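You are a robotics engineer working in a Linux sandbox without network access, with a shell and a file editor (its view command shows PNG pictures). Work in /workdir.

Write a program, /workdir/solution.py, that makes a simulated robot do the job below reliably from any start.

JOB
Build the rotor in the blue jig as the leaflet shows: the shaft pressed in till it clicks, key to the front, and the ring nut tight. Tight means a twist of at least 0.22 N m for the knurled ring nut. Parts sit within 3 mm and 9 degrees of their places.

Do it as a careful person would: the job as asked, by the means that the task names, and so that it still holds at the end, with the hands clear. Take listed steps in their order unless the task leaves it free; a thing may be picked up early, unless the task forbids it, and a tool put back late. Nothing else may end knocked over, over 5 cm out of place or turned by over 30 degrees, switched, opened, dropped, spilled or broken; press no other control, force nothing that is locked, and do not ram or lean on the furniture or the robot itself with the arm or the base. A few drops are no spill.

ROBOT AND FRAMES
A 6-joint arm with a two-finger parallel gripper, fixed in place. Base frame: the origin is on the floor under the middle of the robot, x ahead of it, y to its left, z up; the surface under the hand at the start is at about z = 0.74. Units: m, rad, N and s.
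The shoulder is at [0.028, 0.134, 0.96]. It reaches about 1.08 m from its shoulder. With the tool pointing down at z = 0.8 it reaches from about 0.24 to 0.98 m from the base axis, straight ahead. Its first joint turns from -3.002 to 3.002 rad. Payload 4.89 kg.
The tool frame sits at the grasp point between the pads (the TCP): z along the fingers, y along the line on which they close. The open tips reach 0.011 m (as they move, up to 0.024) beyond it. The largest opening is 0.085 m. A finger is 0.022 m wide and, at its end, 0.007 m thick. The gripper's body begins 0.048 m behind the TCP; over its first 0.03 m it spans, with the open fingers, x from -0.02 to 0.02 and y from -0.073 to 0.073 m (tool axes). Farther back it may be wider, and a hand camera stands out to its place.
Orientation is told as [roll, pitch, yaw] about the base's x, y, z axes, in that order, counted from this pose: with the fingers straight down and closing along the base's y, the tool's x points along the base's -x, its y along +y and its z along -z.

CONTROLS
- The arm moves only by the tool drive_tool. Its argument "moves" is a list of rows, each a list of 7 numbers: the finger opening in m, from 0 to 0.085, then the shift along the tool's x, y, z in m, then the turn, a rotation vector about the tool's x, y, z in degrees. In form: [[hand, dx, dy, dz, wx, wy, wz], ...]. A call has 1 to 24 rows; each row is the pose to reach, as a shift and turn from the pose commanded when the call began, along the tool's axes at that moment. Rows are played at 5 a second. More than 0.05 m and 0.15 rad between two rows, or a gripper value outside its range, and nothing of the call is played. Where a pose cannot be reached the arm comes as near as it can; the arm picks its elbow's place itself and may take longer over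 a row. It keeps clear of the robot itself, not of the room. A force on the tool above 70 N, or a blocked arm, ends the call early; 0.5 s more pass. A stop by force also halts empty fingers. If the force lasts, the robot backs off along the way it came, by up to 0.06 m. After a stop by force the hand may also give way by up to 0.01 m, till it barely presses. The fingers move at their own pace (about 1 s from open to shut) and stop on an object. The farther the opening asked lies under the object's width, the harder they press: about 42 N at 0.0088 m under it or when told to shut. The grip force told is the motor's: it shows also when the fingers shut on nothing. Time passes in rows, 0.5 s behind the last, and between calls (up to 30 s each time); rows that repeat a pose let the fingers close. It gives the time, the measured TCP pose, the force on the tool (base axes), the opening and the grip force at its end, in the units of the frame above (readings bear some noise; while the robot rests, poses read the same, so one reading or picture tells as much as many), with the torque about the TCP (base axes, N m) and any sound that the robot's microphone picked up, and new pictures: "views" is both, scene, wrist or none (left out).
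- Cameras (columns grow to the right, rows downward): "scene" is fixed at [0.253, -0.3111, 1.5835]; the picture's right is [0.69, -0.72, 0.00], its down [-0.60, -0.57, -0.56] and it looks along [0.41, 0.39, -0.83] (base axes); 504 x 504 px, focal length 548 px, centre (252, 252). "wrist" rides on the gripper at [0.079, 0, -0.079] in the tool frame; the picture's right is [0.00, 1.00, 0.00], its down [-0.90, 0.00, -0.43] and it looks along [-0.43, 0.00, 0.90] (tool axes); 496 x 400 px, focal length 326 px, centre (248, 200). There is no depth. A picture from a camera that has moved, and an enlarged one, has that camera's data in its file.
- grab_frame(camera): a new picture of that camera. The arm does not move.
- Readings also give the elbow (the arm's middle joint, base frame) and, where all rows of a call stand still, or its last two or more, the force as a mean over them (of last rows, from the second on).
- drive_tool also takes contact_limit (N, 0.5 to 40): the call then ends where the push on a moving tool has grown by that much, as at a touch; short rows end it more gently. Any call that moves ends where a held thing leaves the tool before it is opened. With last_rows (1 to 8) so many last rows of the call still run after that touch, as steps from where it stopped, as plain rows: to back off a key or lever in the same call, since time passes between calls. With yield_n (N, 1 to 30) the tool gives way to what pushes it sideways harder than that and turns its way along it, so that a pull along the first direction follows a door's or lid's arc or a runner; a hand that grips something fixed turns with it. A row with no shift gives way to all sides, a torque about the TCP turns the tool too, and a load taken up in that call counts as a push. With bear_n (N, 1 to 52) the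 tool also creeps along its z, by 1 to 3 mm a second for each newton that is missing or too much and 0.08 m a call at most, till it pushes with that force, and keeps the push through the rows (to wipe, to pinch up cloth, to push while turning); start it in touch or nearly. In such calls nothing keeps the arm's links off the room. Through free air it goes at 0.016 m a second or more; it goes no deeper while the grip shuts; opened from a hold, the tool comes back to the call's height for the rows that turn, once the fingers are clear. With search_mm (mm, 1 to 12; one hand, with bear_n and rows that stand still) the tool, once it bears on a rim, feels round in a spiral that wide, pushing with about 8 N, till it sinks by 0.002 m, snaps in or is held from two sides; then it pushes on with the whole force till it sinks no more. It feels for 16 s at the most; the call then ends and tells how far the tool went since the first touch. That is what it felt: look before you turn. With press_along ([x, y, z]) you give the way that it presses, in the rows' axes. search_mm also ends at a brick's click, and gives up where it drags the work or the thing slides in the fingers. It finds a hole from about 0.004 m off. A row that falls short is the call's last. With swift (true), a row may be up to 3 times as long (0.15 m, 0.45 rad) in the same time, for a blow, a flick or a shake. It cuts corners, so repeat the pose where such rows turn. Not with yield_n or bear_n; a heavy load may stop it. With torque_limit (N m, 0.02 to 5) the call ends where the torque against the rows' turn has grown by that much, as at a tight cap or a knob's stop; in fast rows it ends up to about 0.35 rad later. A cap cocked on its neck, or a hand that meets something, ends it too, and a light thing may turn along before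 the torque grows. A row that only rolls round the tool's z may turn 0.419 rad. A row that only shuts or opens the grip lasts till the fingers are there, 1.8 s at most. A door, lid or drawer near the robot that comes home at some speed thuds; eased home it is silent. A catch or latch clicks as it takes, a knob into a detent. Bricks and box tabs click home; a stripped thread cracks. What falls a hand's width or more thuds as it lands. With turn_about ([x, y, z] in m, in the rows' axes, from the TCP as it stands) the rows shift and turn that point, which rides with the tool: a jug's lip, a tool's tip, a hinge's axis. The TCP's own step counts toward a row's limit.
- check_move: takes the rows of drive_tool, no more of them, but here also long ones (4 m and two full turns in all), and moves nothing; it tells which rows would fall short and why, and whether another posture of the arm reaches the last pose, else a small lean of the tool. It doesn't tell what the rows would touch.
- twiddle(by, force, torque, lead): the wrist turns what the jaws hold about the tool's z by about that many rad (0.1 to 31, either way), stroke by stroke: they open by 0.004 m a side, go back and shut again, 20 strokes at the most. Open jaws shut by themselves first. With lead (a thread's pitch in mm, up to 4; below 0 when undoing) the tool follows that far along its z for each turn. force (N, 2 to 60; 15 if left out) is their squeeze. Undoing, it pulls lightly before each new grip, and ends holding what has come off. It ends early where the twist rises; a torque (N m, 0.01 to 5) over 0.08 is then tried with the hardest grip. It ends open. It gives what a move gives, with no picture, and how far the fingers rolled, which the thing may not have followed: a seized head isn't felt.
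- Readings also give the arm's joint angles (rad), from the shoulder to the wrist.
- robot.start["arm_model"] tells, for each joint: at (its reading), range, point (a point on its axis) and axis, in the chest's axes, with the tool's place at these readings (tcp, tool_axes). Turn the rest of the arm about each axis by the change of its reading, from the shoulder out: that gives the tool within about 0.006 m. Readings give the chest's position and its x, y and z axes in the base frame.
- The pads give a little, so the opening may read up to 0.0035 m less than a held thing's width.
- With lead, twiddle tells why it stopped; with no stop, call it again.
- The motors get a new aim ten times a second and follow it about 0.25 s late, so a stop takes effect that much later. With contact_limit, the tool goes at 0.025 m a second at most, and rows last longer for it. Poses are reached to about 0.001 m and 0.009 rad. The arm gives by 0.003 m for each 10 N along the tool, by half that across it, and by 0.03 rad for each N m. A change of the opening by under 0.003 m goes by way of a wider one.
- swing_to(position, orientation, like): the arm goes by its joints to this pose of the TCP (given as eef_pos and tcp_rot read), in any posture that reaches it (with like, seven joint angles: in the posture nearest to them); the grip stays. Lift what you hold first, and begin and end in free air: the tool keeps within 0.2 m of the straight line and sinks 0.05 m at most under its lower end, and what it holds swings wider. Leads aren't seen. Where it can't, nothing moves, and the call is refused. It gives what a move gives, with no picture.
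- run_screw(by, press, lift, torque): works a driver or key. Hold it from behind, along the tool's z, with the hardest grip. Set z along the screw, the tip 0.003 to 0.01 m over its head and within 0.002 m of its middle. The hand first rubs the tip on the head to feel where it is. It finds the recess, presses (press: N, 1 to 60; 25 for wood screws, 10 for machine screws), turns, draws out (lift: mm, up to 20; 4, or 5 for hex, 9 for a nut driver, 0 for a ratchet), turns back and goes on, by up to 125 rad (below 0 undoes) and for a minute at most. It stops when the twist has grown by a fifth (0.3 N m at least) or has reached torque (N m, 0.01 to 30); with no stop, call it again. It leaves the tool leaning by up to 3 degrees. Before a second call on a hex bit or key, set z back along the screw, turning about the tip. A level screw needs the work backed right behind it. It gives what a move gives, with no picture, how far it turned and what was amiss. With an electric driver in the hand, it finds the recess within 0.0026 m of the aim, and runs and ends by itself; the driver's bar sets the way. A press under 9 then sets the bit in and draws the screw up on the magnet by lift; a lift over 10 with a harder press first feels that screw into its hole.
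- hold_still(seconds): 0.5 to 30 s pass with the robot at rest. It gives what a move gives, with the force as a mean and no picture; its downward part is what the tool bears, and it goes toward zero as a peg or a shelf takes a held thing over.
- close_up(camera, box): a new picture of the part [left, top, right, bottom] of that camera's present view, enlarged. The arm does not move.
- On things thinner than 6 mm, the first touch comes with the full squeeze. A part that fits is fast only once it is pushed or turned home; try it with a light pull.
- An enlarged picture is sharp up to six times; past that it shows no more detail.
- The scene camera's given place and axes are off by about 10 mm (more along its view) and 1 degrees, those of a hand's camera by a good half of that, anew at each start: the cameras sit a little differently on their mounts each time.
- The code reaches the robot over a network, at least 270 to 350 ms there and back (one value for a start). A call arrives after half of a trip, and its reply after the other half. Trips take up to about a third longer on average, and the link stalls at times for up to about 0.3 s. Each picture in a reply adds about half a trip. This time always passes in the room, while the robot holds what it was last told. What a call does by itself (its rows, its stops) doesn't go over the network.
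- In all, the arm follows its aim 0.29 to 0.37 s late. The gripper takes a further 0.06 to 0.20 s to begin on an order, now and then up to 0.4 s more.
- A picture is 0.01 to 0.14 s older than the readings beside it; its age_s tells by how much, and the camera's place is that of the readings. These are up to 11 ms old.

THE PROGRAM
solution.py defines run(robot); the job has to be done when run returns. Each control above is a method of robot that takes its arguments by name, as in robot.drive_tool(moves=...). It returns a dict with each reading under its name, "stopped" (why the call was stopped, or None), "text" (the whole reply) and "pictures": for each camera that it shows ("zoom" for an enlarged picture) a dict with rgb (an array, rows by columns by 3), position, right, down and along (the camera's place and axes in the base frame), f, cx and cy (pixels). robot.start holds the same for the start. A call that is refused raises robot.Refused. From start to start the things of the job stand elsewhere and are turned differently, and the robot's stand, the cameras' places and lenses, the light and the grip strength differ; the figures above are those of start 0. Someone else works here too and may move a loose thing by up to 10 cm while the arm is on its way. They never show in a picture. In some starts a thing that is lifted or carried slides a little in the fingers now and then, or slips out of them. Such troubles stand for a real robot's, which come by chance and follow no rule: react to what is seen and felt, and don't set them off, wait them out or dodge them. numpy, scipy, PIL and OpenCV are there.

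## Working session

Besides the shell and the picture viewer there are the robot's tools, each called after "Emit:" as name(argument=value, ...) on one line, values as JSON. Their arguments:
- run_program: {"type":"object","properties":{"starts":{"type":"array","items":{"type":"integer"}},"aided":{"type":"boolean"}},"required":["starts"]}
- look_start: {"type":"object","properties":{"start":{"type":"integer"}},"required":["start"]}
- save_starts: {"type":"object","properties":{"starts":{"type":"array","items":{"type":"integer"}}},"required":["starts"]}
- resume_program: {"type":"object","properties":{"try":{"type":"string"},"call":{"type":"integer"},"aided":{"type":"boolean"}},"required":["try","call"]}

Start 0 reads:
t: 0.0
eef_pos: [0.4508, 0.2295, 1.0017]
tcp_rot: [0.0, 0.0, 0.0]
force: [0.7, 0.0, -0.4]
moment: [0.01, 0.03, -0.03]
grip_width: 0.0854
grasp_force: 0.0
joint angles: [0.23, -0.079, 0.0, 2.014, 1.936, 1.571, 0.23]
elbow: [0.0224, -0.0019, 1.3856]
chest position: [0.0, -0.0, 0.96]
chest axes: [[1.0, 0.0, 0.0], [0.0, 1.0, 0.0], [0.0, 0.0, 1.0]]
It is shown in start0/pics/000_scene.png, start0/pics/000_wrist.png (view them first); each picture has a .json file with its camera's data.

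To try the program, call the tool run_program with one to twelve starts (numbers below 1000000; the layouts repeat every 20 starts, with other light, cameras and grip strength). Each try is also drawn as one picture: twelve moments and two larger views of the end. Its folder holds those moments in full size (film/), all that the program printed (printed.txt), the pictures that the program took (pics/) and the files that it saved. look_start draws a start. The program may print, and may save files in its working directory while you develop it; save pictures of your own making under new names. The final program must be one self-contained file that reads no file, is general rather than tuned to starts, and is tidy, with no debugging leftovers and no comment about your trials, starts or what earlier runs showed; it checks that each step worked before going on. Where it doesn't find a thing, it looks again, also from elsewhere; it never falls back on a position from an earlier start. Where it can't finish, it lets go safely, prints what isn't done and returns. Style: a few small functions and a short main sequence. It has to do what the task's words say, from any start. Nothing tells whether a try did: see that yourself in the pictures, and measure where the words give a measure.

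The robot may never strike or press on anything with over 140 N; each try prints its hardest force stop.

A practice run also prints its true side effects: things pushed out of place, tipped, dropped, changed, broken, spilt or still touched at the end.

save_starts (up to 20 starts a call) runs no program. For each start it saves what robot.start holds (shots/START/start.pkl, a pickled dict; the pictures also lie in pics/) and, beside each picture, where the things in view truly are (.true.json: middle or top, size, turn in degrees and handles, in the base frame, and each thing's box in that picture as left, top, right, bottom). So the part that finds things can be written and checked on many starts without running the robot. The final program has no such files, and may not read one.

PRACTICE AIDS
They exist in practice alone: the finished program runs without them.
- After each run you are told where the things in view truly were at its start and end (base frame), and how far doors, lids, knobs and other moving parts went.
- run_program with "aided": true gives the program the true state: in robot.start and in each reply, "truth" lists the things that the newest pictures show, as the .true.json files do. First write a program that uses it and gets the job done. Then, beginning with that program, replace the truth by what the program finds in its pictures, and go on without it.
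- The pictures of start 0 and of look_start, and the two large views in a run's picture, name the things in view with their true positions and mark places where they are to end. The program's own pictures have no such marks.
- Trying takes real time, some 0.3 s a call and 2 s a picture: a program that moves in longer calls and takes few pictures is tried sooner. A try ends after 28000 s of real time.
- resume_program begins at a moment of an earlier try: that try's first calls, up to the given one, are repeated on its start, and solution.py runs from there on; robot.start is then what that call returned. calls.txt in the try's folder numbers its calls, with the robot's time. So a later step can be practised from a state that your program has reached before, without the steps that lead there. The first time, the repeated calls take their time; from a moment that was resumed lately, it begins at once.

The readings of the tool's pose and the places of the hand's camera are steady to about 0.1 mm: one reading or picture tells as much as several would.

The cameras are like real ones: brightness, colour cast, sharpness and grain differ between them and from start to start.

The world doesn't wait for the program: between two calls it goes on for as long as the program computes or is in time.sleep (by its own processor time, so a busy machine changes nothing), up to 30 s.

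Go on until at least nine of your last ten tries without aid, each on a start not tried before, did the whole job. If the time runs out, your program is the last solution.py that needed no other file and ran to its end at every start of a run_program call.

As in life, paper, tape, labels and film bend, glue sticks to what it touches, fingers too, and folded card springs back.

```bash
cd /workdir; ls -laR . | head -50; cat start0/pics/*.json; nproc; free -g
```

```text
.:
total 16
drwxr-xr-x  4 agent agent 4096 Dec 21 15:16 .
drwxr-xr-x 22 root  root  4096 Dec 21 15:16 ..
drwxr-xr-x  2 agent agent 4096 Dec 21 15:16 pics
drwxr-xr-x  3 agent agent 4096 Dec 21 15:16 start0

./pics:
total 8
drwxr-xr-x 2 agent agent 4096 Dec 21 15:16 .
drwxr-xr-x 4 agent agent 4096 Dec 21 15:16 ..

./start0:
total 12
drwxr-xr-x 3 agent agent 4096 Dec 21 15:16 .
drwxr-xr-x 4 agent agent 4096 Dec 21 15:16 ..
drwxr-xr-x 2 agent agent 4096 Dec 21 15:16 pics

./start0/pics:
total 564
drwxr-xr-x 2 agent agent   4096 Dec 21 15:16 .
drwxr-xr-x 3 agent agent   4096 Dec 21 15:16 ..
-rw-r--r-- 1 agent agent    195 Jan  1  1970 000_scene.json
-rw-r--r-- 1 agent agent 336089 Jan  1  1970 000_scene.png
-rw-r--r-- 1 agent agent    192 Jan  1  1970 000_wrist.json
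-rw-r--r-- 1 agent agent 217243 Jan  1  1970 000_wrist.png
{"position": [0.253, -0.3111, 1.5835], "right": [0.6899, -0.7239, 0.0], "down": [-0.598, -0.5699, -0.5636], "along": [0.408, 0.3889, -0.826], "f": 547.8, "cx": 252.0, "cy": 252.0, "age_s": 0.069}{"position": [0.3729, 0.2291, 1.0796], "right": [0.0003, 1.0, 0.0002], "down": [0.9035, -0.0004, 0.4287], "along": [0.4287, 0.0, -0.9035], "f": 326.5, "cx": 248.0, "cy": 200.0, "age_s": 0.018}2
               total        used        free      shared  buff/cache   available
Mem:               3           0           3           0           0           3
Swap:              0           0           0
```

View /workdir/start0/pics/000_scene.png

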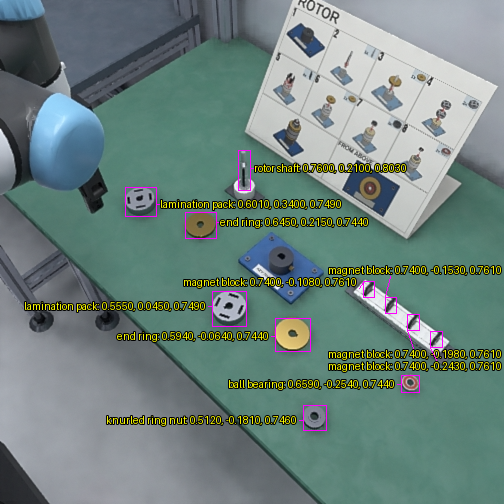

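View /workdir/start0/pics/000_wrist.png

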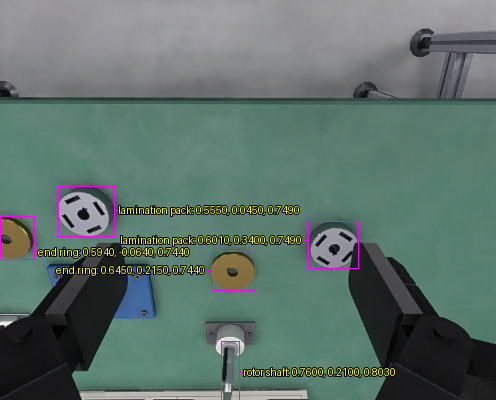

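Emit:
save_starts(starts=[0,1,2,3,4,5,6,7,8,9,10,11,12,13,14,15,16,17,18,19])

```text
shots/0: start.pkl, pics/000_scene.true.json, pics/000_wrist.true.json
shots/1: start.pkl, pics/000_scene.true.json, pics/000_wrist.true.json
shots/2: start.pkl, pics/000_scene.true.json, pics/000_wrist.true.json
shots/3: start.pkl, pics/000_scene.true.json, pics/000_wrist.true.json
shots/4: start.pkl, pics/000_scene.true.json, pics/000_wrist.true.json
shots/5: start.pkl, pics/000_scene.true.json, pics/000_wrist.true.json
shots/6: start.pkl, pics/000_scene.true.json, pics/000_wrist.true.json
shots/7: start.pkl, pics/000_scene.true.json, pics/000_wrist.true.json
shots/8: start.pkl, pics/000_scene.true.json, pics/000_wrist.true.json
shots/9: start.pkl, pics/000_scene.true.json, pics/000_wrist.true.json
shots/10: start.pkl, pics/000_scene.true.json, pics/000_wrist.true.json
shots/11: start.pkl, pics/000_scene.true.json, pics/000_wrist.true.json
shots/12: start.pkl, pics/000_scene.true.json, pics/000_wrist.true.json
shots/13: start.pkl, pics/000_scene.true.json, pics/000_wrist.true.json
shots/14: start.pkl, pics/000_scene.true.json, pics/000_wrist.true.json
shots/15: start.pkl, pics/000_scene.true.json, pics/000_wrist.true.json
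shots/16: start.pkl, pics/000_scene.true.json, pics/000_wrist.true.json
shots/17: start.pkl, pics/000_scene.true.json, pics/000_wrist.true.json
shots/18: start.pkl, pics/000_scene.true.json, pics/000_wrist.true.json
shots/19: start.pkl, pics/000_scene.true.json, pics/000_wrist.true.json
```

```bash
cd /workdir; ls -R shots/0; cat shots/0/pics/000_scene.true.json; echo; cat shots/0/pics/000_wrist.true.json; python3 -c "
import pickle
d=pickle.load(open('shots/0/start.pkl','rb'))
for k,v in d.items():
    if k!='pictures': print(k,v)
print({k:{a:(b if a!='rgb' else b.shape) for a,b in v.items()} for k,v in d['pictures'].items()})
"; python3 --version; python3 -c "import cv2,scipy,numpy;print(cv2.__version__,scipy.__version__,numpy.__version__)"; pip list 2>/dev/null
```

```text
shots/0:
pics
start.pkl

shots/0/pics:
000_scene.json
000_scene.png
000_scene.true.json
000_wrist.json
000_wrist.png
000_wrist.true.json
{"time_s": 0.0, "things": [{"name": "end ring", "centre": [0.645, 0.215, 0.744], "size": [0.058, 0.058, 0.008], "yaw": -46.0, "tilt": 0, "foot_top_z": [0.74, 0.748], "box": [185, 212, 216, 238]}, {"name": "lamination pack", "centre": [0.555, 0.045, 0.749], "size": [0.058, 0.058, 0.018], "yaw": -112.0, "tilt": 0, "foot_top_z": [0.74, 0.758], "box": [212, 291, 246, 326]}, {"name": "lamination pack", "centre": [0.601, 0.34, 0.749], "size": [0.058, 0.058, 0.018], "yaw": 101.0, "tilt": 0, "foot_top_z": [0.74, 0.758], "box": [125, 187, 156, 216]}, {"name": "end ring", "centre": [0.594, -0.064, 0.744], "size": [0.058, 0.058, 0.008], "yaw": 15.0, "tilt": 0, "foot_top_z": [0.74, 0.748], "box": [275, 318, 310, 351]}, {"name": "magnet block", "centre": [0.74, -0.108, 0.761], "size": [0.005, 0.018, 0.035], "yaw": -90.0, "tilt": 0, "foot_top_z": [0.744, 0.779], "box": [363, 281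, 374, 297]}, {"name": "magnet block", "centre": [0.74, -0.153, 0.761], "size": [0.005, 0.018, 0.035], "yaw": -90.0, "tilt": 0, "foot_top_z": [0.744, 0.779], "box": [385, 297, 396, 313]}, {"name": "magnet block", "centre": [0.74, -0.198, 0.761], "size": [0.005, 0.018, 0.035], "yaw": -90.0, "tilt": 0, "foot_top_z": [0.744, 0.779], "box": [407, 314, 419, 330]}, {"name": "magnet block", "centre": [0.74, -0.243, 0.761], "size": [0.005, 0.018, 0.035], "yaw": -90.0, "tilt": 0, "foot_top_z": [0.744, 0.779], "box": [430, 331, 442, 347]}, {"name": "ball bearing", "centre": [0.659, -0.254, 0.744], "size": [0.026, 0.026, 0.008], "yaw": 132.0, "tilt": 0, "foot_top_z": [0.74, 0.748], "box": [401, 375, 419, 392]}, {"name": "rotor shaft", "centre": [0.76, 0.21, 0.803], "size": [0.024, 0.024, 0.111], "yaw": -50.0, "tilt": 0, "foot_top_z": [0.747, 0.858], "box": [238, 150, 250, 190]}, {"name": "knurled ring nut", "centre": [0.512, -0.181, 0.746], "size": [0.034, 0.034, 0.013], "yaw": 84.0, "tilt": 0, "foot_top_z": [0.74, 0.753], "box": [303, 405, 326, 430]}]}
{"time_s": 0.0, "things": [{"name": "end ring", "centre": [0.645, 0.215, 0.744], "size": [0.058, 0.058, 0.008], "yaw": -46.0, "tilt": 0, "foot_top_z": [0.74, 0.748], "box": [211, 251, 255, 290]}, {"name": "lamination pack", "centre": [0.555, 0.045, 0.749], "size": [0.058, 0.058, 0.018], "yaw": -112.0, "tilt": 0, "foot_top_z": [0.74, 0.758], "box": [58, 186, 114, 236]}, {"name": "lamination pack", "centre": [0.601, 0.34, 0.749], "size": [0.058, 0.058, 0.018], "yaw": 101.0, "tilt": 0, "foot_top_z": [0.74, 0.758], "box": [308, 221, 358, 268]}, {"name": "end ring", "centre": [0.594, -0.064, 0.744], "size": [0.058, 0.058, 0.008], "yaw": 15.0, "tilt": 0, "foot_top_z": [0.74, 0.748], "box": [0, 216, 34, 259]}, {"name": "magnet block", "centre":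 [0.74, -0.108, 0.761], "size": [0.005, 0.018, 0.035], "yaw": -90.0, "tilt": 0, "foot_top_z": [0.744, 0.779]}, {"name": "magnet block", "centre": [0.74, -0.153, 0.761], "size": [0.005, 0.018, 0.035], "yaw": -90.0, "tilt": 0, "foot_top_z": [0.744, 0.779]}, {"name": "magnet block", "centre": [0.74, -0.198, 0.761], "size": [0.005, 0.018, 0.035], "yaw": -90.0, "tilt": 0, "foot_top_z": [0.744, 0.779]}, {"name": "magnet block", "centre": [0.74, -0.243, 0.761], "size": [0.005, 0.018, 0.035], "yaw": -90.0, "tilt": 0, "foot_top_z": [0.744, 0.779]}, {"name": "ball bearing", "centre": [0.659, -0.254, 0.744], "size": [0.026, 0.026, 0.008], "yaw": 132.0, "tilt": 0, "foot_top_z": [0.74, 0.748]}, {"name": "rotor shaft", "centre": [0.76, 0.21, 0.803], "size": [0.024, 0.024, 0.111], "yaw": -50.0, "tilt": 0, "foot_top_z": [0.747, 0.858], "box": [221, 341, 239, 400]}, {"name": "knurled ring nut", "centre": [0.512, -0.181, 0.746], "size": [0.034, 0.034, 0.013], "yaw": 84.0, "tilt": 0, "foot_top_z": [0.74, 0.753]}]}stopped None
text t: 0.0
eef_pos: [0.4508, 0.2295, 1.0017]
tcp_rot: [0.0, 0.0, 0.0]
force: [0.7, 0.0, -0.4]
moment: [0.01, 0.03, -0.03]
grip_width: 0.0854
grasp_force: 0.0
joint angles: [0.23, -0.079, 0.0, 2.014, 1.936, 1.571, 0.23]
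elbow: [0.0224, -0.0019, 1.3856]
chest position: [0.0, -0.0, 0.96]
chest axes: [[1.0, 0.0, 0.0], [0.0, 1.0, 0.0], [0.0, 0.0, 1.0]]
t 0.0
eef_pos [0.4508, 0.2295, 1.0017]
tcp_rot [0.0, 0.0, 0.0]
force [0.7, 0.0, -0.4]
moment [0.01, 0.03, -0.03]
grip_width 0.0854
grasp_force 0.0
joint angles [0.23, -0.079, 0.0, 2.014, 1.936, 1.571, 0.23]
elbow [0.0224, -0.0019, 1.3856]
chest position [0.0, -0.0, 0.96]
chest axes [[1.0, 0.0, 0.0], [0.0, 1.0, 0.0], [0.0, 0.0, 1.0]]
arm_model {'at': [0.23091, -0.07767, 0.0, 2.01394, 1.93627, 1.5708, 0.23091], 'range': [[-2.96706, 2.96706], [-1.65806, 1.95477], [0.0, 0.0], [0.03491, 2.86234], [-1.15192, 4.76475], [-2.96706, 2.96706], [-3.05433, 3.05433]], 'point': [[0.06, 0.0, 0.0], [0.0284, 0.1343, 0.0], [0.0284, 0.1343, 0.0], [0.0263, -0.0007, 0.4237], [0.3827, 0.083, 0.2836], [0.3536, 0.2067, 0.2836], [0.451, 0.2296, 0.1836]], 'axis': [[0.0, 0.0, 1.0], [-0.2288, 0.9735, 0.0], [0.0, 0.0, 0.0], [-0.2288, 0.9735, 0.0], [0.2288, -0.9735, 0.0], [-0.9735, -0.2288, -0.0001], [0.0001, 0.0, -1.0]], 'slides': [False, False, False, False, False, False, False], 'tcp': [0.451, 0.2296, 0.0416], 'tool_axes': [[-1.0, 0.0, -0.0001], [0.0, 1.0, 0.0], [0.0001, 0.0, -1.0]]}
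{'scene': {'position': array([ 0.253 , -0.3111,  1.5835]), 'right': array([ 0.6899, -0.7239,  0.    ]), 'down': array([-0.598 , -0.5699, -0.5636]), 'along': array([ 0.408 ,  0.3889, -0.826 ]), 'f': 547.8, 'cx': 252.0, 'cy': 252.0, 'age_s': 0.069, 'rgb': (504, 504, 3)}, 'wrist': {'position': array([0.3729, 0.2291, 1.0796]), 'right': array([3.e-04, 1.e+00, 2.e-04]), 'down': array([ 9.035e-01, -4.000e-04,  4.287e-01]), 'along': array([ 0.4287,  0.    , -0.9035]), 'f': 326.5, 'cx': 248.0, 'cy': 200.0, 'age_s': 0.018, 'rgb': (400, 496, 3)}}
Python 3.13.15
4.12.0 1.16.1 2.3.5
```

```bash
cd /workdir; mkdir -p v; python3 -c "
from PIL import Image
for g in range(5):
    im=Image.new('RGB',(1512,1512//3*2+0))
    im=Image.new('RGB',(1500,1500))
    for i in range(4):
        s=g*4+i
        a=Image.open(f'shots/{s}/pics/000_scene.png').resize((750,750),Image.LANCZOS)
        im.paste(a,((i%2)*750,(i//2)*750))
    im.save(f'v/scenes{g}.png')
"
python3 -c "
import json,pickle
for s in range(20):
    d=pickle.load(open(f'/workdir/shots/{s}/start.pkl','rb'))
    t=json.load(open(f'/workdir/shots/{s}/pics/000_scene.true.json'))['things']
    print(s,d['eef_pos'],d['tcp_rot'],d['chest position'],d['pictures']['scene']['position'],d['pictures']['scene']['f'],d['pictures']['wrist']['f'], d['arm_model']['point'][1])
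    for x in t: print('    ',x['name'],x['centre'],x['size'],x['yaw'],x['tilt'])
" | head -150
```

```text
0 [0.4508, 0.2295, 1.0017] [0.0, 0.0, 0.0] [0.0, -0.0, 0.96] [ 0.253  -0.3111  1.5835] 547.8 326.5 [0.0284, 0.1343, 0.0]
     end ring [0.645, 0.215, 0.744] [0.058, 0.058, 0.008] -46.0 0
     lamination pack [0.555, 0.045, 0.749] [0.058, 0.058, 0.018] -112.0 0
     lamination pack [0.601, 0.34, 0.749] [0.058, 0.058, 0.018] 101.0 0
     end ring [0.594, -0.064, 0.744] [0.058, 0.058, 0.008] 15.0 0
     magnet block [0.74, -0.108, 0.761] [0.005, 0.018, 0.035] -90.0 0
     magnet block [0.74, -0.153, 0.761] [0.005, 0.018, 0.035] -90.0 0
     magnet block [0.74, -0.198, 0.761] [0.005, 0.018, 0.035] -90.0 0
     magnet block [0.74, -0.243, 0.761] [0.005, 0.018, 0.035] -90.0 0
     ball bearing [0.659, -0.254, 0.744] [0.026, 0.026, 0.008] 132.0 0
     rotor shaft [0.76, 0.21, 0.803] [0.024, 0.024, 0.111] -50.0 0
     knurled ring nut [0.512, -0.181, 0.746] [0.034, 0.034, 0.013] 84.0 0
1 [0.5621, -0.2647, 1.0298] [0.0, 0.0, 0.0] [-0.0003, 0.0, 0.9599] [0.2864 0.4811 1.478 ] 530.9 326.5 [0.1514, 0.1034, 0.0]
     end ring [0.549, -0.047, 0.744] [0.058, 0.058, 0.008] -9.0 0
     lamination pack [0.655, 0.229, 0.749] [0.058, 0.058, 0.018] -118.0 0
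     lamination pack [0.799, -0.042, 0.749] [0.058, 0.058, 0.018] 71.0 0
     end ring [0.645, -0.228, 0.744] [0.058, 0.058, 0.008] -120.0 0
     magnet block [0.74, -0.208, 0.761] [0.005, 0.018, 0.035] -90.0 0
     magnet block [0.74, -0.253, 0.761] [0.005, 0.018, 0.035] -90.0 0
     magnet block [0.74, -0.298, 0.761] [0.005, 0.018, 0.035] -90.0 0
     magnet block [0.74, -0.343, 0.761] [0.005, 0.018, 0.035] -90.0 0
     ball bearing [0.589, -0.407, 0.744] [0.026, 0.026, 0.008] 72.0 0
     rotor shaft [0.76, 0.11, 0.803] [0.024, 0.024, 0.111] -50.0 0
     knurled ring nut [0.522, -0.271, 0.746] [0.034, 0.034, 0.013] 108.0 0
2 [0.22, -0.463, 1.0123] [0.0, 0.0, 0.0] [-0.0, 0.0002, 0.9601] [0.2508 0.4944 1.5166] 572.7 326.5 [0.1978, 0.0077, 0.0]
     end ring [0.547, 0.029, 0.744] [0.058, 0.058, 0.008] -58.0 0
     lamination pack [0.55, 0.17, 0.749] [0.058, 0.058, 0.018] 149.0 0
     lamination pack [0.454, -0.126, 0.749] [0.058, 0.058, 0.018] -142.0 0
     end ring [0.513, -0.227, 0.744] [0.058, 0.058, 0.008] -87.0 0
     magnet block [0.64, -0.258, 0.761] [0.005, 0.018, 0.035] -90.0 0
     magnet block [0.64, -0.303, 0.761] [0.005, 0.018, 0.035] -90.0 0
     magnet block [0.64, -0.348, 0.761] [0.005, 0.018, 0.035] -90.0 0
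     magnet block [0.64, -0.393, 0.761] [0.005, 0.018, 0.035] -90.0 0
     ball bearing [0.741, -0.428, 0.744] [0.026, 0.026, 0.008] -106.0 0
     rotor shaft [0.66, 0.06, 0.803] [0.024, 0.024, 0.111] -50.0 0
     knurled ring nut [0.537, -0.297, 0.746] [0.034, 0.034, 0.013] 120.0 0
3 [0.4368, 0.2471, 1.0223] [0.0, 0.0, 0.0] [0.0001, -0.0003, 0.9599] [ 0.2957 -0.514   1.626 ] 477.3 326.5 [0.0221, 0.1327, 0.0]
     end ring [0.563, 0.144, 0.744] [0.058, 0.058, 0.008] 166.0 0
     lamination pack [0.419, -0.014, 0.749] [0.058, 0.058, 0.018] 24.0 0
     lamination pack [0.438, 0.242, 0.749] [0.058, 0.058, 0.018] 130.0 0
     end ring [0.5, -0.108, 0.744] [0.058, 0.058, 0.008] 18.0 0
     magnet block [0.64, -0.158, 0.761] [0.005, 0.018, 0.035] -90.0 0
     magnet block [0.64, -0.203, 0.761] [0.005, 0.018, 0.035] -90.0 0
     magnet block [0.64, -0.248, 0.761] [0.005, 0.018, 0.035] -90.0 0
     magnet block [0.64, -0.293, 0.761] [0.005, 0.018, 0.035] -90.0 0
     ball bearing [0.413, -0.292, 0.744] [0.026, 0.026, 0.008] -22.0 0
     rotor shaft [0.66, 0.16, 0.803] [0.024, 0.024, 0.111] -50.0 0
     knurled ring nut [0.447, -0.208, 0.746] [0.034, 0.034, 0.013] 92.0 0
4 [0.4389, 0.0007, 1.0139] [0.0, 0.0, 0.002] [0.0001, 0.0001, 0.9599] [ 0.474  -0.7689  1.3924] 544.4 326.5 [0.1086, 0.1292, 0.0]
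     end ring [0.613, 0.094, 0.744] [0.058, 0.058, 0.008] 87.0 0
     lamination pack [0.786, -0.018, 0.749] [0.058, 0.058, 0.018] 116.0 0
     lamination pack [0.66, 0.243, 0.749] [0.058, 0.058, 0.018] 176.0 0
     end ring [0.579, -0.175, 0.744] [0.058, 0.058, 0.008] -95.0 0
     magnet block [0.74, -0.207, 0.761] [0.005, 0.018, 0.035] -90.0 0
     magnet block [0.74, -0.252, 0.761] [0.005, 0.018, 0.035] -90.0 0
     magnet block [0.74, -0.297, 0.761] [0.005, 0.018, 0.035] -90.0 0
     magnet block [0.74, -0.342, 0.761] [0.005, 0.018, 0.035] -90.0 0
     ball bearing [0.8, -0.389, 0.744] [0.026, 0.026, 0.008] -156.0 0
     rotor shaft [0.76, 0.11, 0.803] [0.024, 0.024, 0.111] -50.0 0
     knurled ring nut [0.641, -0.348, 0.746] [0.034, 0.034, 0.013] 46.0 0
5 [0.4391, -0.3002, 1.0807] [0.0, 0.0, 0.001] [0.0001, -0.0002, 0.96] [0.3072 0.3414 1.6288] 506.2 326.5 [0.1723, 0.0802, 0.0]
     end ring [0.49, -0.066, 0.744] [0.058, 0.058, 0.008] -75.0 0
     lamination pack [0.741, -0.067, 0.749] [0.058, 0.058, 0.018] -88.0 0
     lamination pack [0.601, 0.187, 0.749] [0.058, 0.058, 0.018] 12.0 0
     end ring [0.539, -0.266, 0.744] [0.058, 0.058, 0.008] 152.0 0
     magnet block [0.69, -0.257, 0.761] [0.005, 0.018, 0.035] -90.0 0
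     magnet block [0.69, -0.302, 0.761] [0.005, 0.018, 0.035] -90.0 0
     magnet block [0.69, -0.347, 0.761] [0.005, 0.018, 0.035] -90.0 0
     magnet block [0.69, -0.392, 0.761] [0.005, 0.018, 0.035] -90.0 0
     ball bearing [0.762, -0.377, 0.744] [0.026, 0.026, 0.008] -118.0 0
     rotor shaft [0.71, 0.06, 0.803] [0.024, 0.024, 0.111] -50.0 0
     knurled ring nut [0.634, -0.248, 0.746] [0.034, 0.034, 0.013] 87.0 0
6 [0.5846, 0.2071, 1.017] [0.0, 0.0, 0.0] [0.0001, 0.0, 0.9599] [0.162  0.5639 1.3785] 505.2 326.5 [0.0413, 0.1367, 0.0]
     end ring [0.585, 0.071, 0.744] [0.058, 0.058, 0.008] -154.0 0
     lamination pack [0.461, 0.159, 0.749] [0.058, 0.058, 0.018] -4.0 0
     lamination pack [0.631, 0.29, 0.749] [0.058, 0.058, 0.018] 25.0 0
     end ring [0.499, -0.028, 0.744] [0.058, 0.058, 0.008] 87.0 0
     magnet block [0.69, -0.208, 0.761] [0.005, 0.018, 0.035] -90.0 0
     magnet block [0.69, -0.253, 0.761] [0.005, 0.018, 0.035] -90.0 0
     magnet block [0.69, -0.298, 0.761] [0.005, 0.018, 0.035] -90.0 0
     magnet block [0.69, -0.343, 0.761] [0.005, 0.018, 0.035] -90.0 0
     ball bearing [0.572, -0.351, 0.744] [0.026, 0.026, 0.008] -20.0 0
     rotor shaft [0.71, 0.11, 0.803] [0.024, 0.024, 0.111] -50.0 0
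     knurled ring nut [0.505, -0.16, 0.746] [0.034, 0.034, 0.013] 24.0 0
7 [0.5548, -0.2025, 1.0463] [0.0, 0.0, 0.002] [-0.0, -0.0001, 0.96] [0.3378 0.5909 1.5222] 476.9 326.5 [0.1426, 0.1105, 0.0]
     end ring [0.65, 0.192, 0.744] [0.058, 0.058, 0.008] -59.0 0
     lamination pack [0.71, 0.354, 0.749] [0.058, 0.058, 0.018] -134.0 0
     lamination pack [0.801, -0.013, 0.749] [0.058, 0.058, 0.018] 78.0 0
     end ring [0.587, -0.113, 0.744] [0.058, 0.058, 0.008] 156.0 0
     magnet block [0.74, -0.157, 0.761] [0.005, 0.018, 0.035] -90.0 0
     magnet block [0.74, -0.202, 0.761] [0.005, 0.018, 0.035] -90.0 0
     magnet block [0.74, -0.247, 0.761] [0.005, 0.018, 0.035] -90.0 0
     magnet block [0.74, -0.292, 0.761] [0.005, 0.018, 0.035] -90.0 0
     ball bearing [0.512, -0.159, 0.744] [0.026, 0.026, 0.008] 134.0 0
     rotor shaft [0.76, 0.16, 0.803] [0.024, 0.024, 0.111] -50.0 0
     knurled ring nut [0.619, -0.276, 0.746] [0.034, 0.034, 0.013] 52.0 0
8 [0.5248, -0.3626, 1.0133] [0.0, 0.0, 0.0] [-0.0, -0.0001, 0.9599] [0.2288 0.6234 1.5352] 568.4 326.5 [0.1674, 0.0867, 0.0]
     end ring [0.521, 0.301, 0.744] [0.058, 0.058, 0.008] -98.0 0
     lamination pack [0.411, 0.025, 0.749] [0.058, 0.058, 0.018] -5.0 0
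     lamination pack [0.687, 0.419, 0.749] [0.058, 0.058, 0.018] 140.0 0
     end ring [0.543, -0.051, 0.744] [0.058, 0.058, 0.008] -19.0 0
     magnet block [0.64, -0.058, 0.761] [0.005, 0.018, 0.035] -90.0 0
     magnet block [0.64, -0.103, 0.761] [0.005, 0.018, 0.035] -90.0 0
     magnet block [0.64, -0.148, 0.761] [0.005, 0.018, 0.035] -90.0 0
     magnet block [0.64, -0.193, 0.761] [0.005, 0.018, 0.035] -90.0 0
     ball bearing [0.744, -0.17, 0.744] [0.026, 0.026, 0.008] 4.0 0
     rotor shaft [0.66, 0.26, 0.803] [0.024, 0.024, 0.111] -50.0 0
     knurled ring nut [0.411, -0.046, 0.746] [0.034, 0.034, 0.013] 61.0 0
9 [0.3288, 0.2834, 1.0936] [0.0, 0.0, 0.0] [0.0, 0.0, 0.9601] [ 0.2319 -0.5824  1.9028] 692.4 326.5 [-0.0015, 0.1235, 0.0]
     end ring [0.611, 0.18, 0.744] [0.058, 0.058, 0.008] -46.0 0
     lamination pack [0.441, -0.082, 0.749] [0.058, 0.058, 0.018] -160.0 0
     lamination pack [0.851, 0.327, 0.749] [0.058, 0.058, 0.018] 175.0 0
     end ring [0.48, 0.034, 0.744] [0.058, 0.058, 0.008] 175.0 0
     magnet block [0.69, -0.158, 0.761] [0.005, 0.018, 0.035] -90.0 0
     magnet block [0.69, -0.203, 0.761] [0.005, 0.018, 0.035] -90.0 0
     magnet block [0.69, -0.248, 0.761] [0.005, 0.018, 0.035] -90.0 0
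     magnet block [0.69, -0.293, 0.761] [0.005, 0.018, 0.035] -90.0 0
     ball bearing [0.573, -0.115, 0.744] [0.026, 0.026, 0.008] 41.0 0
     rotor shaft [0.71, 0.16, 0.803] [0.024, 0.024, 0.111] -50.0 0
     knurled ring nut [0.614, -0.248, 0.746] [0.034, 0.034, 0.013] 129.0 0
10 [0.4534, 0.3683, 1.0859] [0.0, 0.0, 0.0] [-0.0001, -0.0, 0.9601] [ 0.1725 -0.4705  1.977 ] 684.3 326.5 [-0.0063, 0.121, 0.0]
     end ring [0.682, 0.244, 0.744] [0.058, 0.058, 0.008] 146.0 0
     lamination pack [0.589, 0.214, 0.749] [0.058, 0.058, 0.018] -166.0 0
     lamination pack [0.687, 0.469, 0.749] [0.058, 0.058, 0.018] -150.0 0
     end ring [0.642, -0.013, 0.744] [0.058, 0.058, 0.008] 53.0 0
     magnet block [0.79, -0.058, 0.761] [0.005, 0.018, 0.035] -90.0 0
     magnet block [0.79, -0.103, 0.761] [0.005, 0.018, 0.035] -90.0 0
     magnet block [0.79, -0.148, 0.761] [0.005, 0.018, 0.035] -90.0 0
     magnet block [0.79, -0.193, 0.761] [0.005, 0.018, 0.035] -90.0 0
     ball bearing [0.857, -0.317, 0.744] [0.026, 0.026, 0.008] -75.0 0
     rotor shaft [0.81, 0.26, 0.803] [0.024, 0.024, 0.111] -50.0 0
     knurled ring nut [0.582, -0.138, 0.746] [0.034, 0.034, 0.013] 59.0 0
11 [0.5453, 0.13, 1.0733] [0.0, 0.0, 0.002] [0.0001, 0.0, 0.96] [ 0.4641 -0.8383  1.4024] 547.9 326.5 [0.0612, 0.138, 0.0]
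     end ring [0.651, 0.16, 0.744] [0.058, 0.058, 0.008] -92.0 0
     lamination pack [0.518, 0.049, 0.749] [0.058, 0.058, 0.018] -68.0 0
     lamination pack [0.524, 0.306, 0.749] [0.058, 0.058, 0.018] -54.0 0
     end ring [0.569, -0.154, 0.744] [0.058, 0.058, 0.008] -134.0 0
     magnet block [0.74, -0.157, 0.761] [0.005, 0.018, 0.035] -90.0 0
     magnet block [0.74, -0.202, 0.761] [0.005, 0.018, 0.035] -90.0 0
     magnet block [0.74, -0.247, 0.761] [0.005, 0.018, 0.035] -90.0 0
     magnet block [0.74, -0.292, 0.761] [0.005, 0.018, 0.035] -90.0 0
     ball bearing [0.754, -0.458, 0.744] [0.026, 0.026, 0.008] 15.0 0
     rotor shaft [0.76, 0.16, 0.803] [0.024, 0.024, 0.111] -50.0 0
     knurled ring nut [0.667, -0.191, 0.746] [0.034, 0.034, 0.013] 45.0 0
12 [0.3063, -0.3102, 1.0495] [-0.002, 0.0, 0.002] [-0.0001, 0.0002, 0.96] [0.1303 0.5642 1.3684] 583.2 326.5 [0.1907, 0.0442, 0.0]
     end ring [0.405, 0.06, 0.744] [0.058, 0.058, 0.008] 0.0 0
     lamination pack [0.702, -0.14, 0.749] [0.058, 0.058, 0.018] -162.0 0
     lamination pack [0.714, 0.183, 0.749] [0.058, 0.058, 0.018] -18.0 0
     end ring [0.415, -0.171, 0.744] [0.058, 0.058, 0.008] -53.0 0
     magnet block [0.64, -0.257, 0.761] [0.005, 0.018, 0.035] -90.0 0
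```

View /workdir/v/scenes0.png

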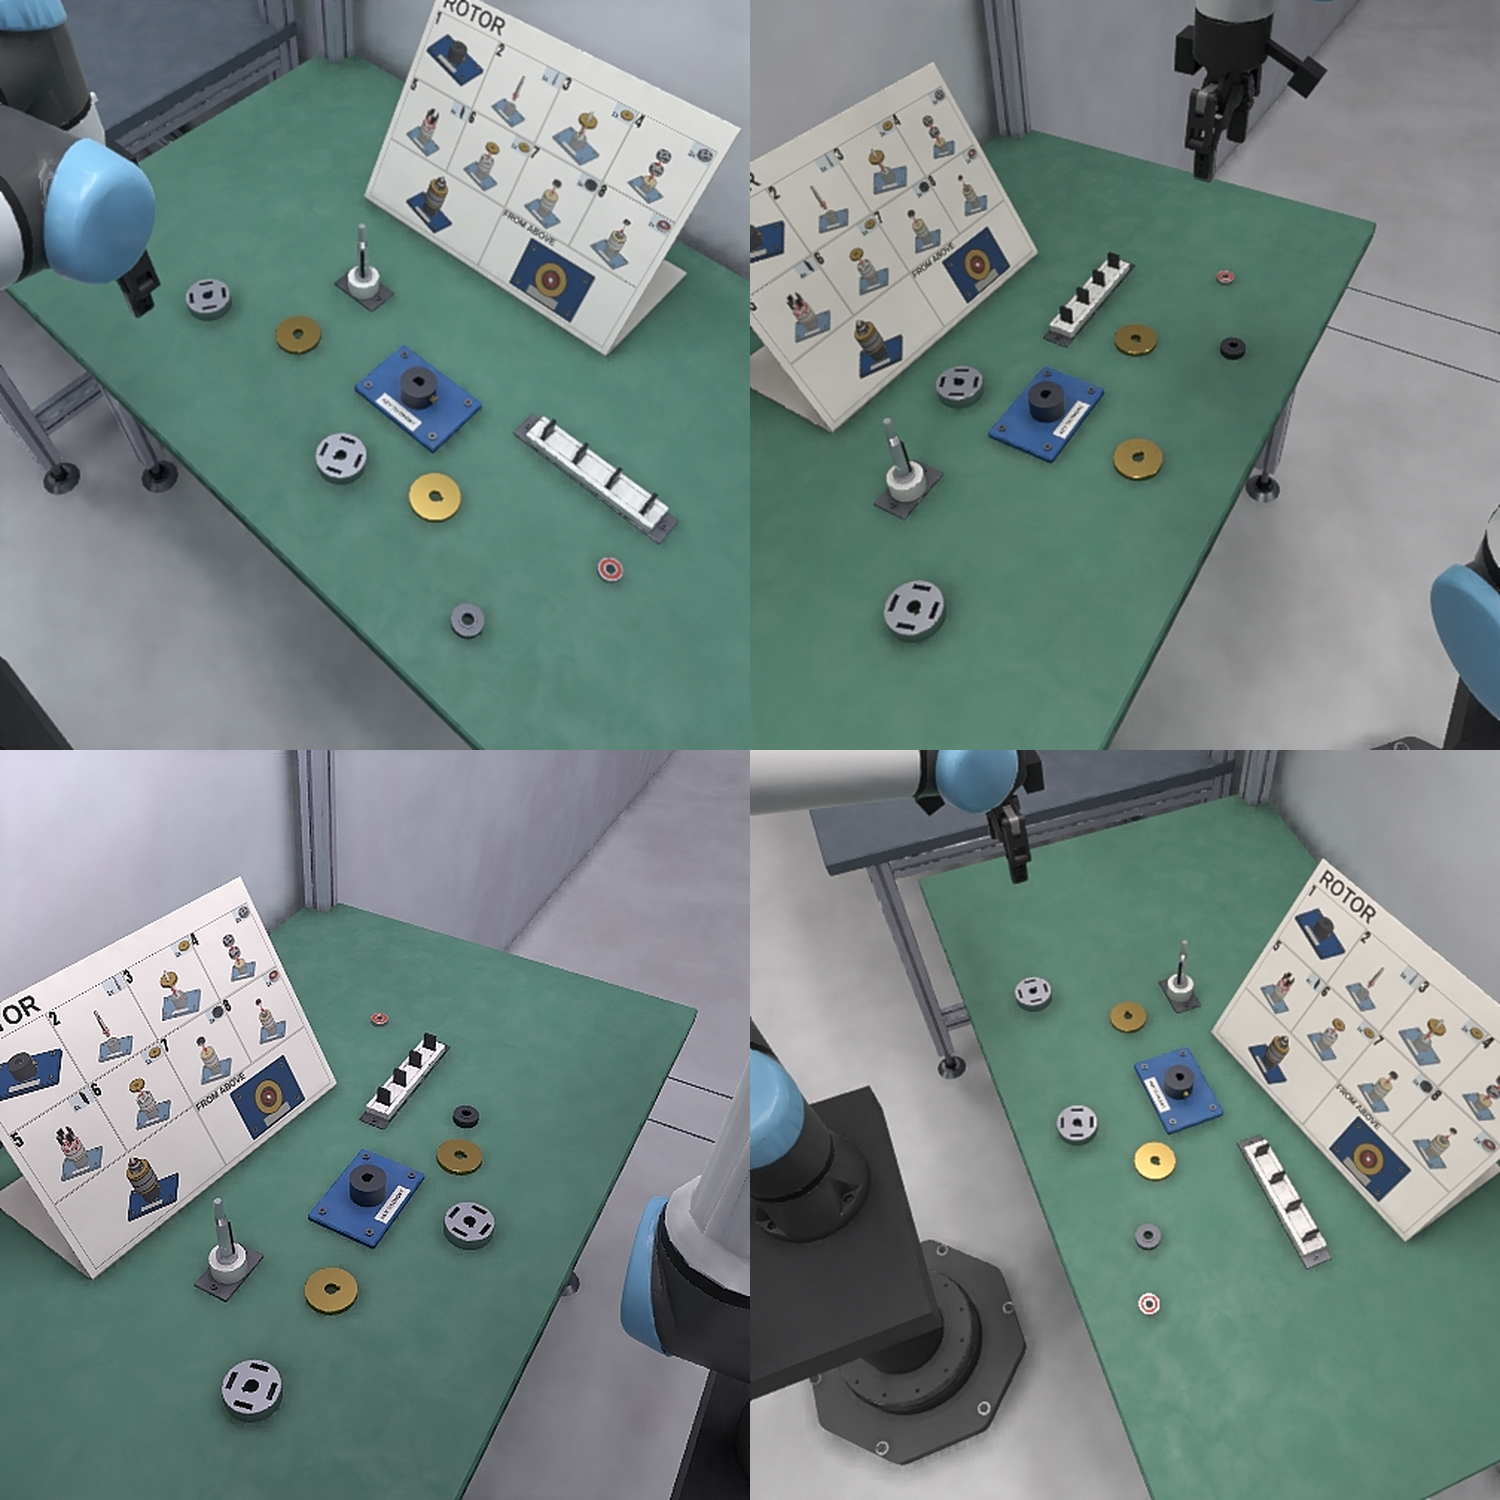

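```bash
cd /workdir; python3 -c "
import json,pickle
for s in range(20):
    d=pickle.load(open(f'/workdir/shots/{s}/start.pkl','rb'))
    t=json.load(open(f'/workdir/shots/{s}/pics/000_scene.true.json'))['things']
    sh=[x for x in t if x['name']=='rotor shaft']
    o=sh[0]['centre'] if sh else [0,0,0]
    print(s,len(t),d['eef_pos'],'shaft',o[:2],sh[0]['yaw'] if sh else None,' '.join('%s(%d,%d)'%(x['name'][:3],1000*(x['centre'][0]-o[0]),1000*(x['centre'][1]-o[1])) for x in t if x['name'][:3] not in('rot','mag')), [(x['centre'][:2],x['yaw']) for x in t if x['name'][:3]=='mag'][:1])
"
cat > solution.py <<'E'
import numpy as np
def run(robot):
    for box in ([270,0,400,130],[370,40,500,170],[240,70,370,200],[320,120,450,250],[230,225,330,325],[200,135,290,225],[340,265,460,385]):
        r=robot.close_up(camera='scene',box=box)
        print(r['text'])
        print({k:(v if k!='rgb' else v.shape) for k,v in r['pictures']['zoom'].items()})
E
```

```text
0 11 [0.4508, 0.2295, 1.0017] shaft [0.76, 0.21] -50.0 end(-114,5) lam(-204,-164) lam(-159,130) end(-166,-274) bal(-100,-463) knu(-248,-391) [([0.74, -0.108], -90.0)]
1 11 [0.5621, -0.2647, 1.0298] shaft [0.76, 0.11] -50.0 end(-210,-157) lam(-104,119) lam(39,-152) end(-114,-338) bal(-171,-517) knu(-238,-381) [([0.74, -0.208], -90.0)]
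2 11 [0.22, -0.463, 1.0123] shaft [0.66, 0.06] -50.0 end(-112,-30) lam(-109,110) lam(-206,-186) end(-147,-287) bal(80,-488) knu(-123,-357) [([0.64, -0.258], -90.0)]
3 11 [0.4368, 0.2471, 1.0223] shaft [0.66, 0.16] -50.0 end(-97,-16) lam(-241,-174) lam(-222,81) end(-160,-268) bal(-247,-451) knu(-213,-368) [([0.64, -0.158], -90.0)]
4 11 [0.4389, 0.0007, 1.0139] shaft [0.76, 0.11] -50.0 end(-147,-16) lam(26,-128) lam(-99,133) end(-181,-285) bal(40,-499) knu(-119,-457) [([0.74, -0.207], -90.0)]
5 11 [0.4391, -0.3002, 1.0807] shaft [0.71, 0.06] -50.0 end(-219,-126) lam(31,-127) lam(-108,127) end(-170,-326) bal(52,-437) knu(-75,-308) [([0.69, -0.257], -90.0)]
6 11 [0.5846, 0.2071, 1.017] shaft [0.71, 0.11] -50.0 end(-125,-39) lam(-248,49) lam(-78,180) end(-210,-138) bal(-138,-460) knu(-204,-270) [([0.69, -0.208], -90.0)]
7 11 [0.5548, -0.2025, 1.0463] shaft [0.76, 0.16] -50.0 end(-109,32) lam(-50,193) lam(41,-173) end(-173,-273) bal(-248,-319) knu(-141,-436) [([0.74, -0.157], -90.0)]
8 11 [0.5248, -0.3626, 1.0133] shaft [0.66, 0.26] -50.0 end(-139,40) lam(-249,-235) lam(27,158) end(-117,-311) bal(83,-430) knu(-249,-306) [([0.64, -0.058], -90.0)]
9 11 [0.3288, 0.2834, 1.0936] shaft [0.71, 0.16] -50.0 end(-98,19) lam(-268,-242) lam(141,167) end(-229,-126) bal(-137,-275) knu(-95,-408) [([0.69, -0.158], -90.0)]
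10 11 [0.4534, 0.3683, 1.0859] shaft [0.81, 0.26] -50.0 end(-128,-16) lam(-221,-46) lam(-123,208) end(-168,-273) bal(46,-577) knu(-228,-398) [([0.79, -0.058], -90.0)]
11 11 [0.5453, 0.13, 1.0733] shaft [0.76, 0.16] -50.0 end(-108,0) lam(-242,-111) lam(-236,146) end(-191,-314) bal(-6,-618) knu(-92,-351) [([0.74, -0.157], -90.0)]
12 11 [0.3063, -0.3102, 1.0495] shaft [0.66, 0.06] -50.0 end(-255,0) lam(41,-200) lam(53,123) end(-245,-231) bal(-226,-530) knu(-276,-395) [([0.64, -0.257], -90.0)]
13 11 [0.4615, 0.4102, 1.0135] shaft [0.76, 0.21] -50.0 end(-264,-103) lam(-195,-247) lam(108,101) end(-217,-359) bal(-208,-456) knu(-79,-297) [([0.74, -0.108], -90.0)]
14 11 [0.4882, -0.1337, 1.001] shaft [0.81, 0.16] -50.0 end(-250,-135) lam(-74,153) lam(-71,6) end(-160,-307) bal(-129,-570) knu(-142,-407) [([0.79, -0.157], -90.0)]
15 11 [0.3594, 0.2493, 1.043] shaft [0.81, 0.21] -50.0 end(-199,-98) lam(-47,102) lam(-250,71) end(-105,-337) bal(-195,-408) knu(-204,-348) [([0.79, -0.108], -90.0)]
16 11 [0.4281, -0.2632, 1.0706] shaft [0.76, 0.21] -50.0 end(-214,-146) lam(-171,108) lam(-234,-13) end(-150,-311) bal(-261,-378) knu(-153,-391) [([0.74, -0.108], -90.0)]
17 11 [0.363, 0.2481, 1.0029] shaft [0.61, 0.26] -50.0 end(-231,-66) lam(-110,133) lam(32,-182) end(-136,-270) bal(-165,-421) knu(-153,-347) [([0.59, -0.058], -90.0)]
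18 11 [0.4136, -0.1293, 1.0921] shaft [0.71, 0.21] -50.0 end(-172,-32) lam(-181,200) lam(-226,-172) end(-124,-314) bal(53,-327) knu(-177,-430) [([0.69, -0.107], -90.0)]
19 11 [0.3827, -0.3261, 1.0426] shaft [0.66, 0.06] -50.0 end(-109,-20) lam(-228,16) lam(-36,112) end(-215,-219) bal(-186,-292) knu(-123,-399) [([0.64, -0.257], -90.0)]
```

Emit:
run_program(starts=[0])

```text
start 0: the program ran to its end; ended at 4 s after 7 calls; force stops 0; side effects: none; picture: runs/002_start0/film.png
truly, at the start (base frame, m): end ring middle [0.645, 0.215, 0.744], turned -46.0 degrees; lamination pack middle [0.555, 0.045, 0.749], turned -112.0 degrees; lamination pack middle [0.601, 0.34, 0.749], turned 101.0 degrees; end ring middle [0.594, -0.064, 0.744], turned 15.0 degrees; magnet block middle [0.74, -0.108, 0.761], turned -90.0 degrees; magnet block middle [0.74, -0.153, 0.761], turned -90.0 degrees; magnet block middle [0.74, -0.198, 0.761], turned -90.0 degrees; magnet block middle [0.74, -0.243, 0.761], turned -90.0 degrees; ball bearing middle [0.659, -0.254, 0.744], turned 132.0 degrees; rotor shaft middle [0.76, 0.21, 0.803], turned -50.0 degrees; knurled ring nut middle [0.512, -0.181, 0.746], turned 84.0 degrees
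truly, at the end (base frame, m): end ring middle [0.645, 0.215, 0.744], turned -46.0 degrees; lamination pack middle [0.555, 0.045, 0.749], turned -112.0 degrees; lamination pack middle [0.601, 0.34, 0.749], turned 101.0 degrees; end ring middle [0.594, -0.064, 0.744], turned 15.0 degrees; magnet block middle [0.74, -0.108, 0.761], turned -90.0 degrees; magnet block middle [0.74, -0.153, 0.761], turned -90.0 degrees; magnet block middle [0.74, -0.198, 0.761], turned -90.0 degrees; magnet block middle [0.74, -0.243, 0.761], turned -90.0 degrees; ball bearing middle [0.659, -0.254, 0.744], turned 132.0 degrees; rotor shaft middle [0.76, 0.21, 0.803], turned -50.0 degrees; knurled ring nut middle [0.512, -0.181, 0.746], turned 84.0 degrees
3.88 times; it has an f, cx and cy of its own
{'position': array([ 0.253 , -0.3111,  1.5835]), 'right': array([ 0.6899, -0.7239,  0.    ]), 'down': array([-0.598 , -0.5699, -0.5636]), 'along': array([ 0.408 ,  0.3889, -0.826 ]), 'f': 2123.9, 'cx': -69.8, 'cy': 977.0, 'age_s': 0.062, 'rgb': (504, 504, 3)}
3.88 times; it has an f, cx and cy of its own
{'position': array([ 0.253 , -0.3111,  1.5835]), 'right': array([ 0.6899, -0.7239,  0.    ]), 'down': array([-0.598 , -0.5699, -0.5636]), 'along': array([ 0.408 ,  0.3889, -0.826 ]), 'f': 2123.9, 'cx': -457.5, 'cy': 821.9, 'age_s': 0.05, 'rgb': (504, 504, 3)}
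3.88 times; it has an f, cx and cy of its own
{'position': array([ 0.253 , -0.3111,  1.5835]), 'right': array([ 0.6899, -0.7239,  0.    ]), 'down': array([-0.598 , -0.5699, -0.5636]), 'along': array([ 0.408 ,  0.3889, -0.826 ]), 'f': 2123.9, 'cx': 46.5, 'cy': 705.6, 'age_s': 0.048, 'rgb': (504, 504, 3)}
3.88 times; it has an f, cx and cy of its own
{'position': array([ 0.253 , -0.3111,  1.5835]), 'right': array([ 0.6899, -0.7239,  0.    ]), 'down': array([-0.598 , -0.5699, -0.5636]), 'along': array([ 0.408 ,  0.3889, -0.826 ]), 'f': 2123.9, 'cx': -263.6, 'cy': 511.8, 'age_s': 0.046, 'rgb': (504, 504, 3)}
5.04 times; it has an f, cx and cy of its own
{'position': array([ 0.253 , -0.3111,  1.5835]), 'right': array([ 0.6899, -0.7239,  0.    ]), 'down': array([-0.598 , -0.5699, -0.5636]), 'along': array([ 0.408 ,  0.3889, -0.826 ]), 'f': 2761.1, 'cx': 110.9, 'cy': 136.1, 'age_s': 0.054, 'rgb': (504, 504, 3)}
5.60 times; it has an f, cx and cy of its own
{'position': array([ 0.253 , -0.3111,  1.5835]), 'right': array([ 0.6899, -0.7239,  0.    ]), 'down': array([-0.598 , -0.5699, -0.5636]), 'along': array([ 0.408 ,  0.3889, -0.826 ]), 'f': 3067.8, 'cx': 291.2, 'cy': 655.2, 'age_s': 0.108, 'rgb': (504, 504, 3)}
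4.20 times; it has an f, cx and cy of its own
{'position': array([ 0.253 , -0.3111,  1.5835]), 'right': array([ 0.6899, -0.7239,  0.    ]), 'down': array([-0.598 , -0.5699, -0.5636]), 'along': array([ 0.408 ,  0.3889, -0.826 ]), 'f': 2300.9, 'cx': -369.6, 'cy': -54.6, 'age_s': 0.086, 'rgb': (504, 504, 3)}
```

```bash
cd /workdir; ls runs/002_start0 runs/002_start0/*/; cat runs/002_start0/calls.txt; cat > mont.py <<'E'
import sys
from PIL import Image, ImageDraw
def mont(files,out,cols=3,scale=1.0):
    ims=[Image.open(f).convert('RGB') for f in files]
    w=int(max(i.width for i in ims)*scale);h=int(max(i.height for i in ims)*scale)
    rows=(len(ims)+cols-1)//cols
    M=Image.new('RGB',(w*cols,h*rows))
    for k,i in enumerate(ims):
        i=i.resize((int(i.width*scale),int(i.height*scale)),Image.LANCZOS)
        ImageDraw.Draw(i).text((3,3),files[k].split('/')[-1][:-4],fill=(255,0,255))
        M.paste(i,((k%cols)*w,(k//cols)*h))
    M.save(out)
if __name__=='__main__':
    mont(sys.argv[4:],sys.argv[1],int(sys.argv[2]),float(sys.argv[3]))
E
python3 mont.py v/a.png 2 1.5 $(ls runs/002_start0/pics/*zoom*.png | head -4); python3 mont.py v/b.png 3 1 $(ls runs/002_start0/pics/*zoom*.png | tail -3)
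```

```text
runs/002_start0:
calls.txt
film
film.png
pics
printed.txt
solution.py

runs/002_start0/film/:
00_0s.png
01_0s.png
02_0s.png
03_0s.png
04_0s.png
05_0s.png
06_4s.png
07_4s.png
08_4s.png
09_4s.png
10_4s.png
11_4s.png

runs/002_start0/pics/:
000_scene.json
000_scene.png
000_wrist.json
000_wrist.png
001_zoom.json
001_zoom.png
002_zoom.json
002_zoom.png
003_zoom.json
003_zoom.png
004_zoom.json
004_zoom.png
005_zoom.json
005_zoom.png
006_zoom.json
006_zoom.png
007_zoom.json
007_zoom.png
1 0.3 s close_up
2 0.8 s close_up
3 1.3 s close_up
4 1.8 s close_up
5 2.4 s close_up
6 2.9 s close_up
7 3.4 s close_up
```

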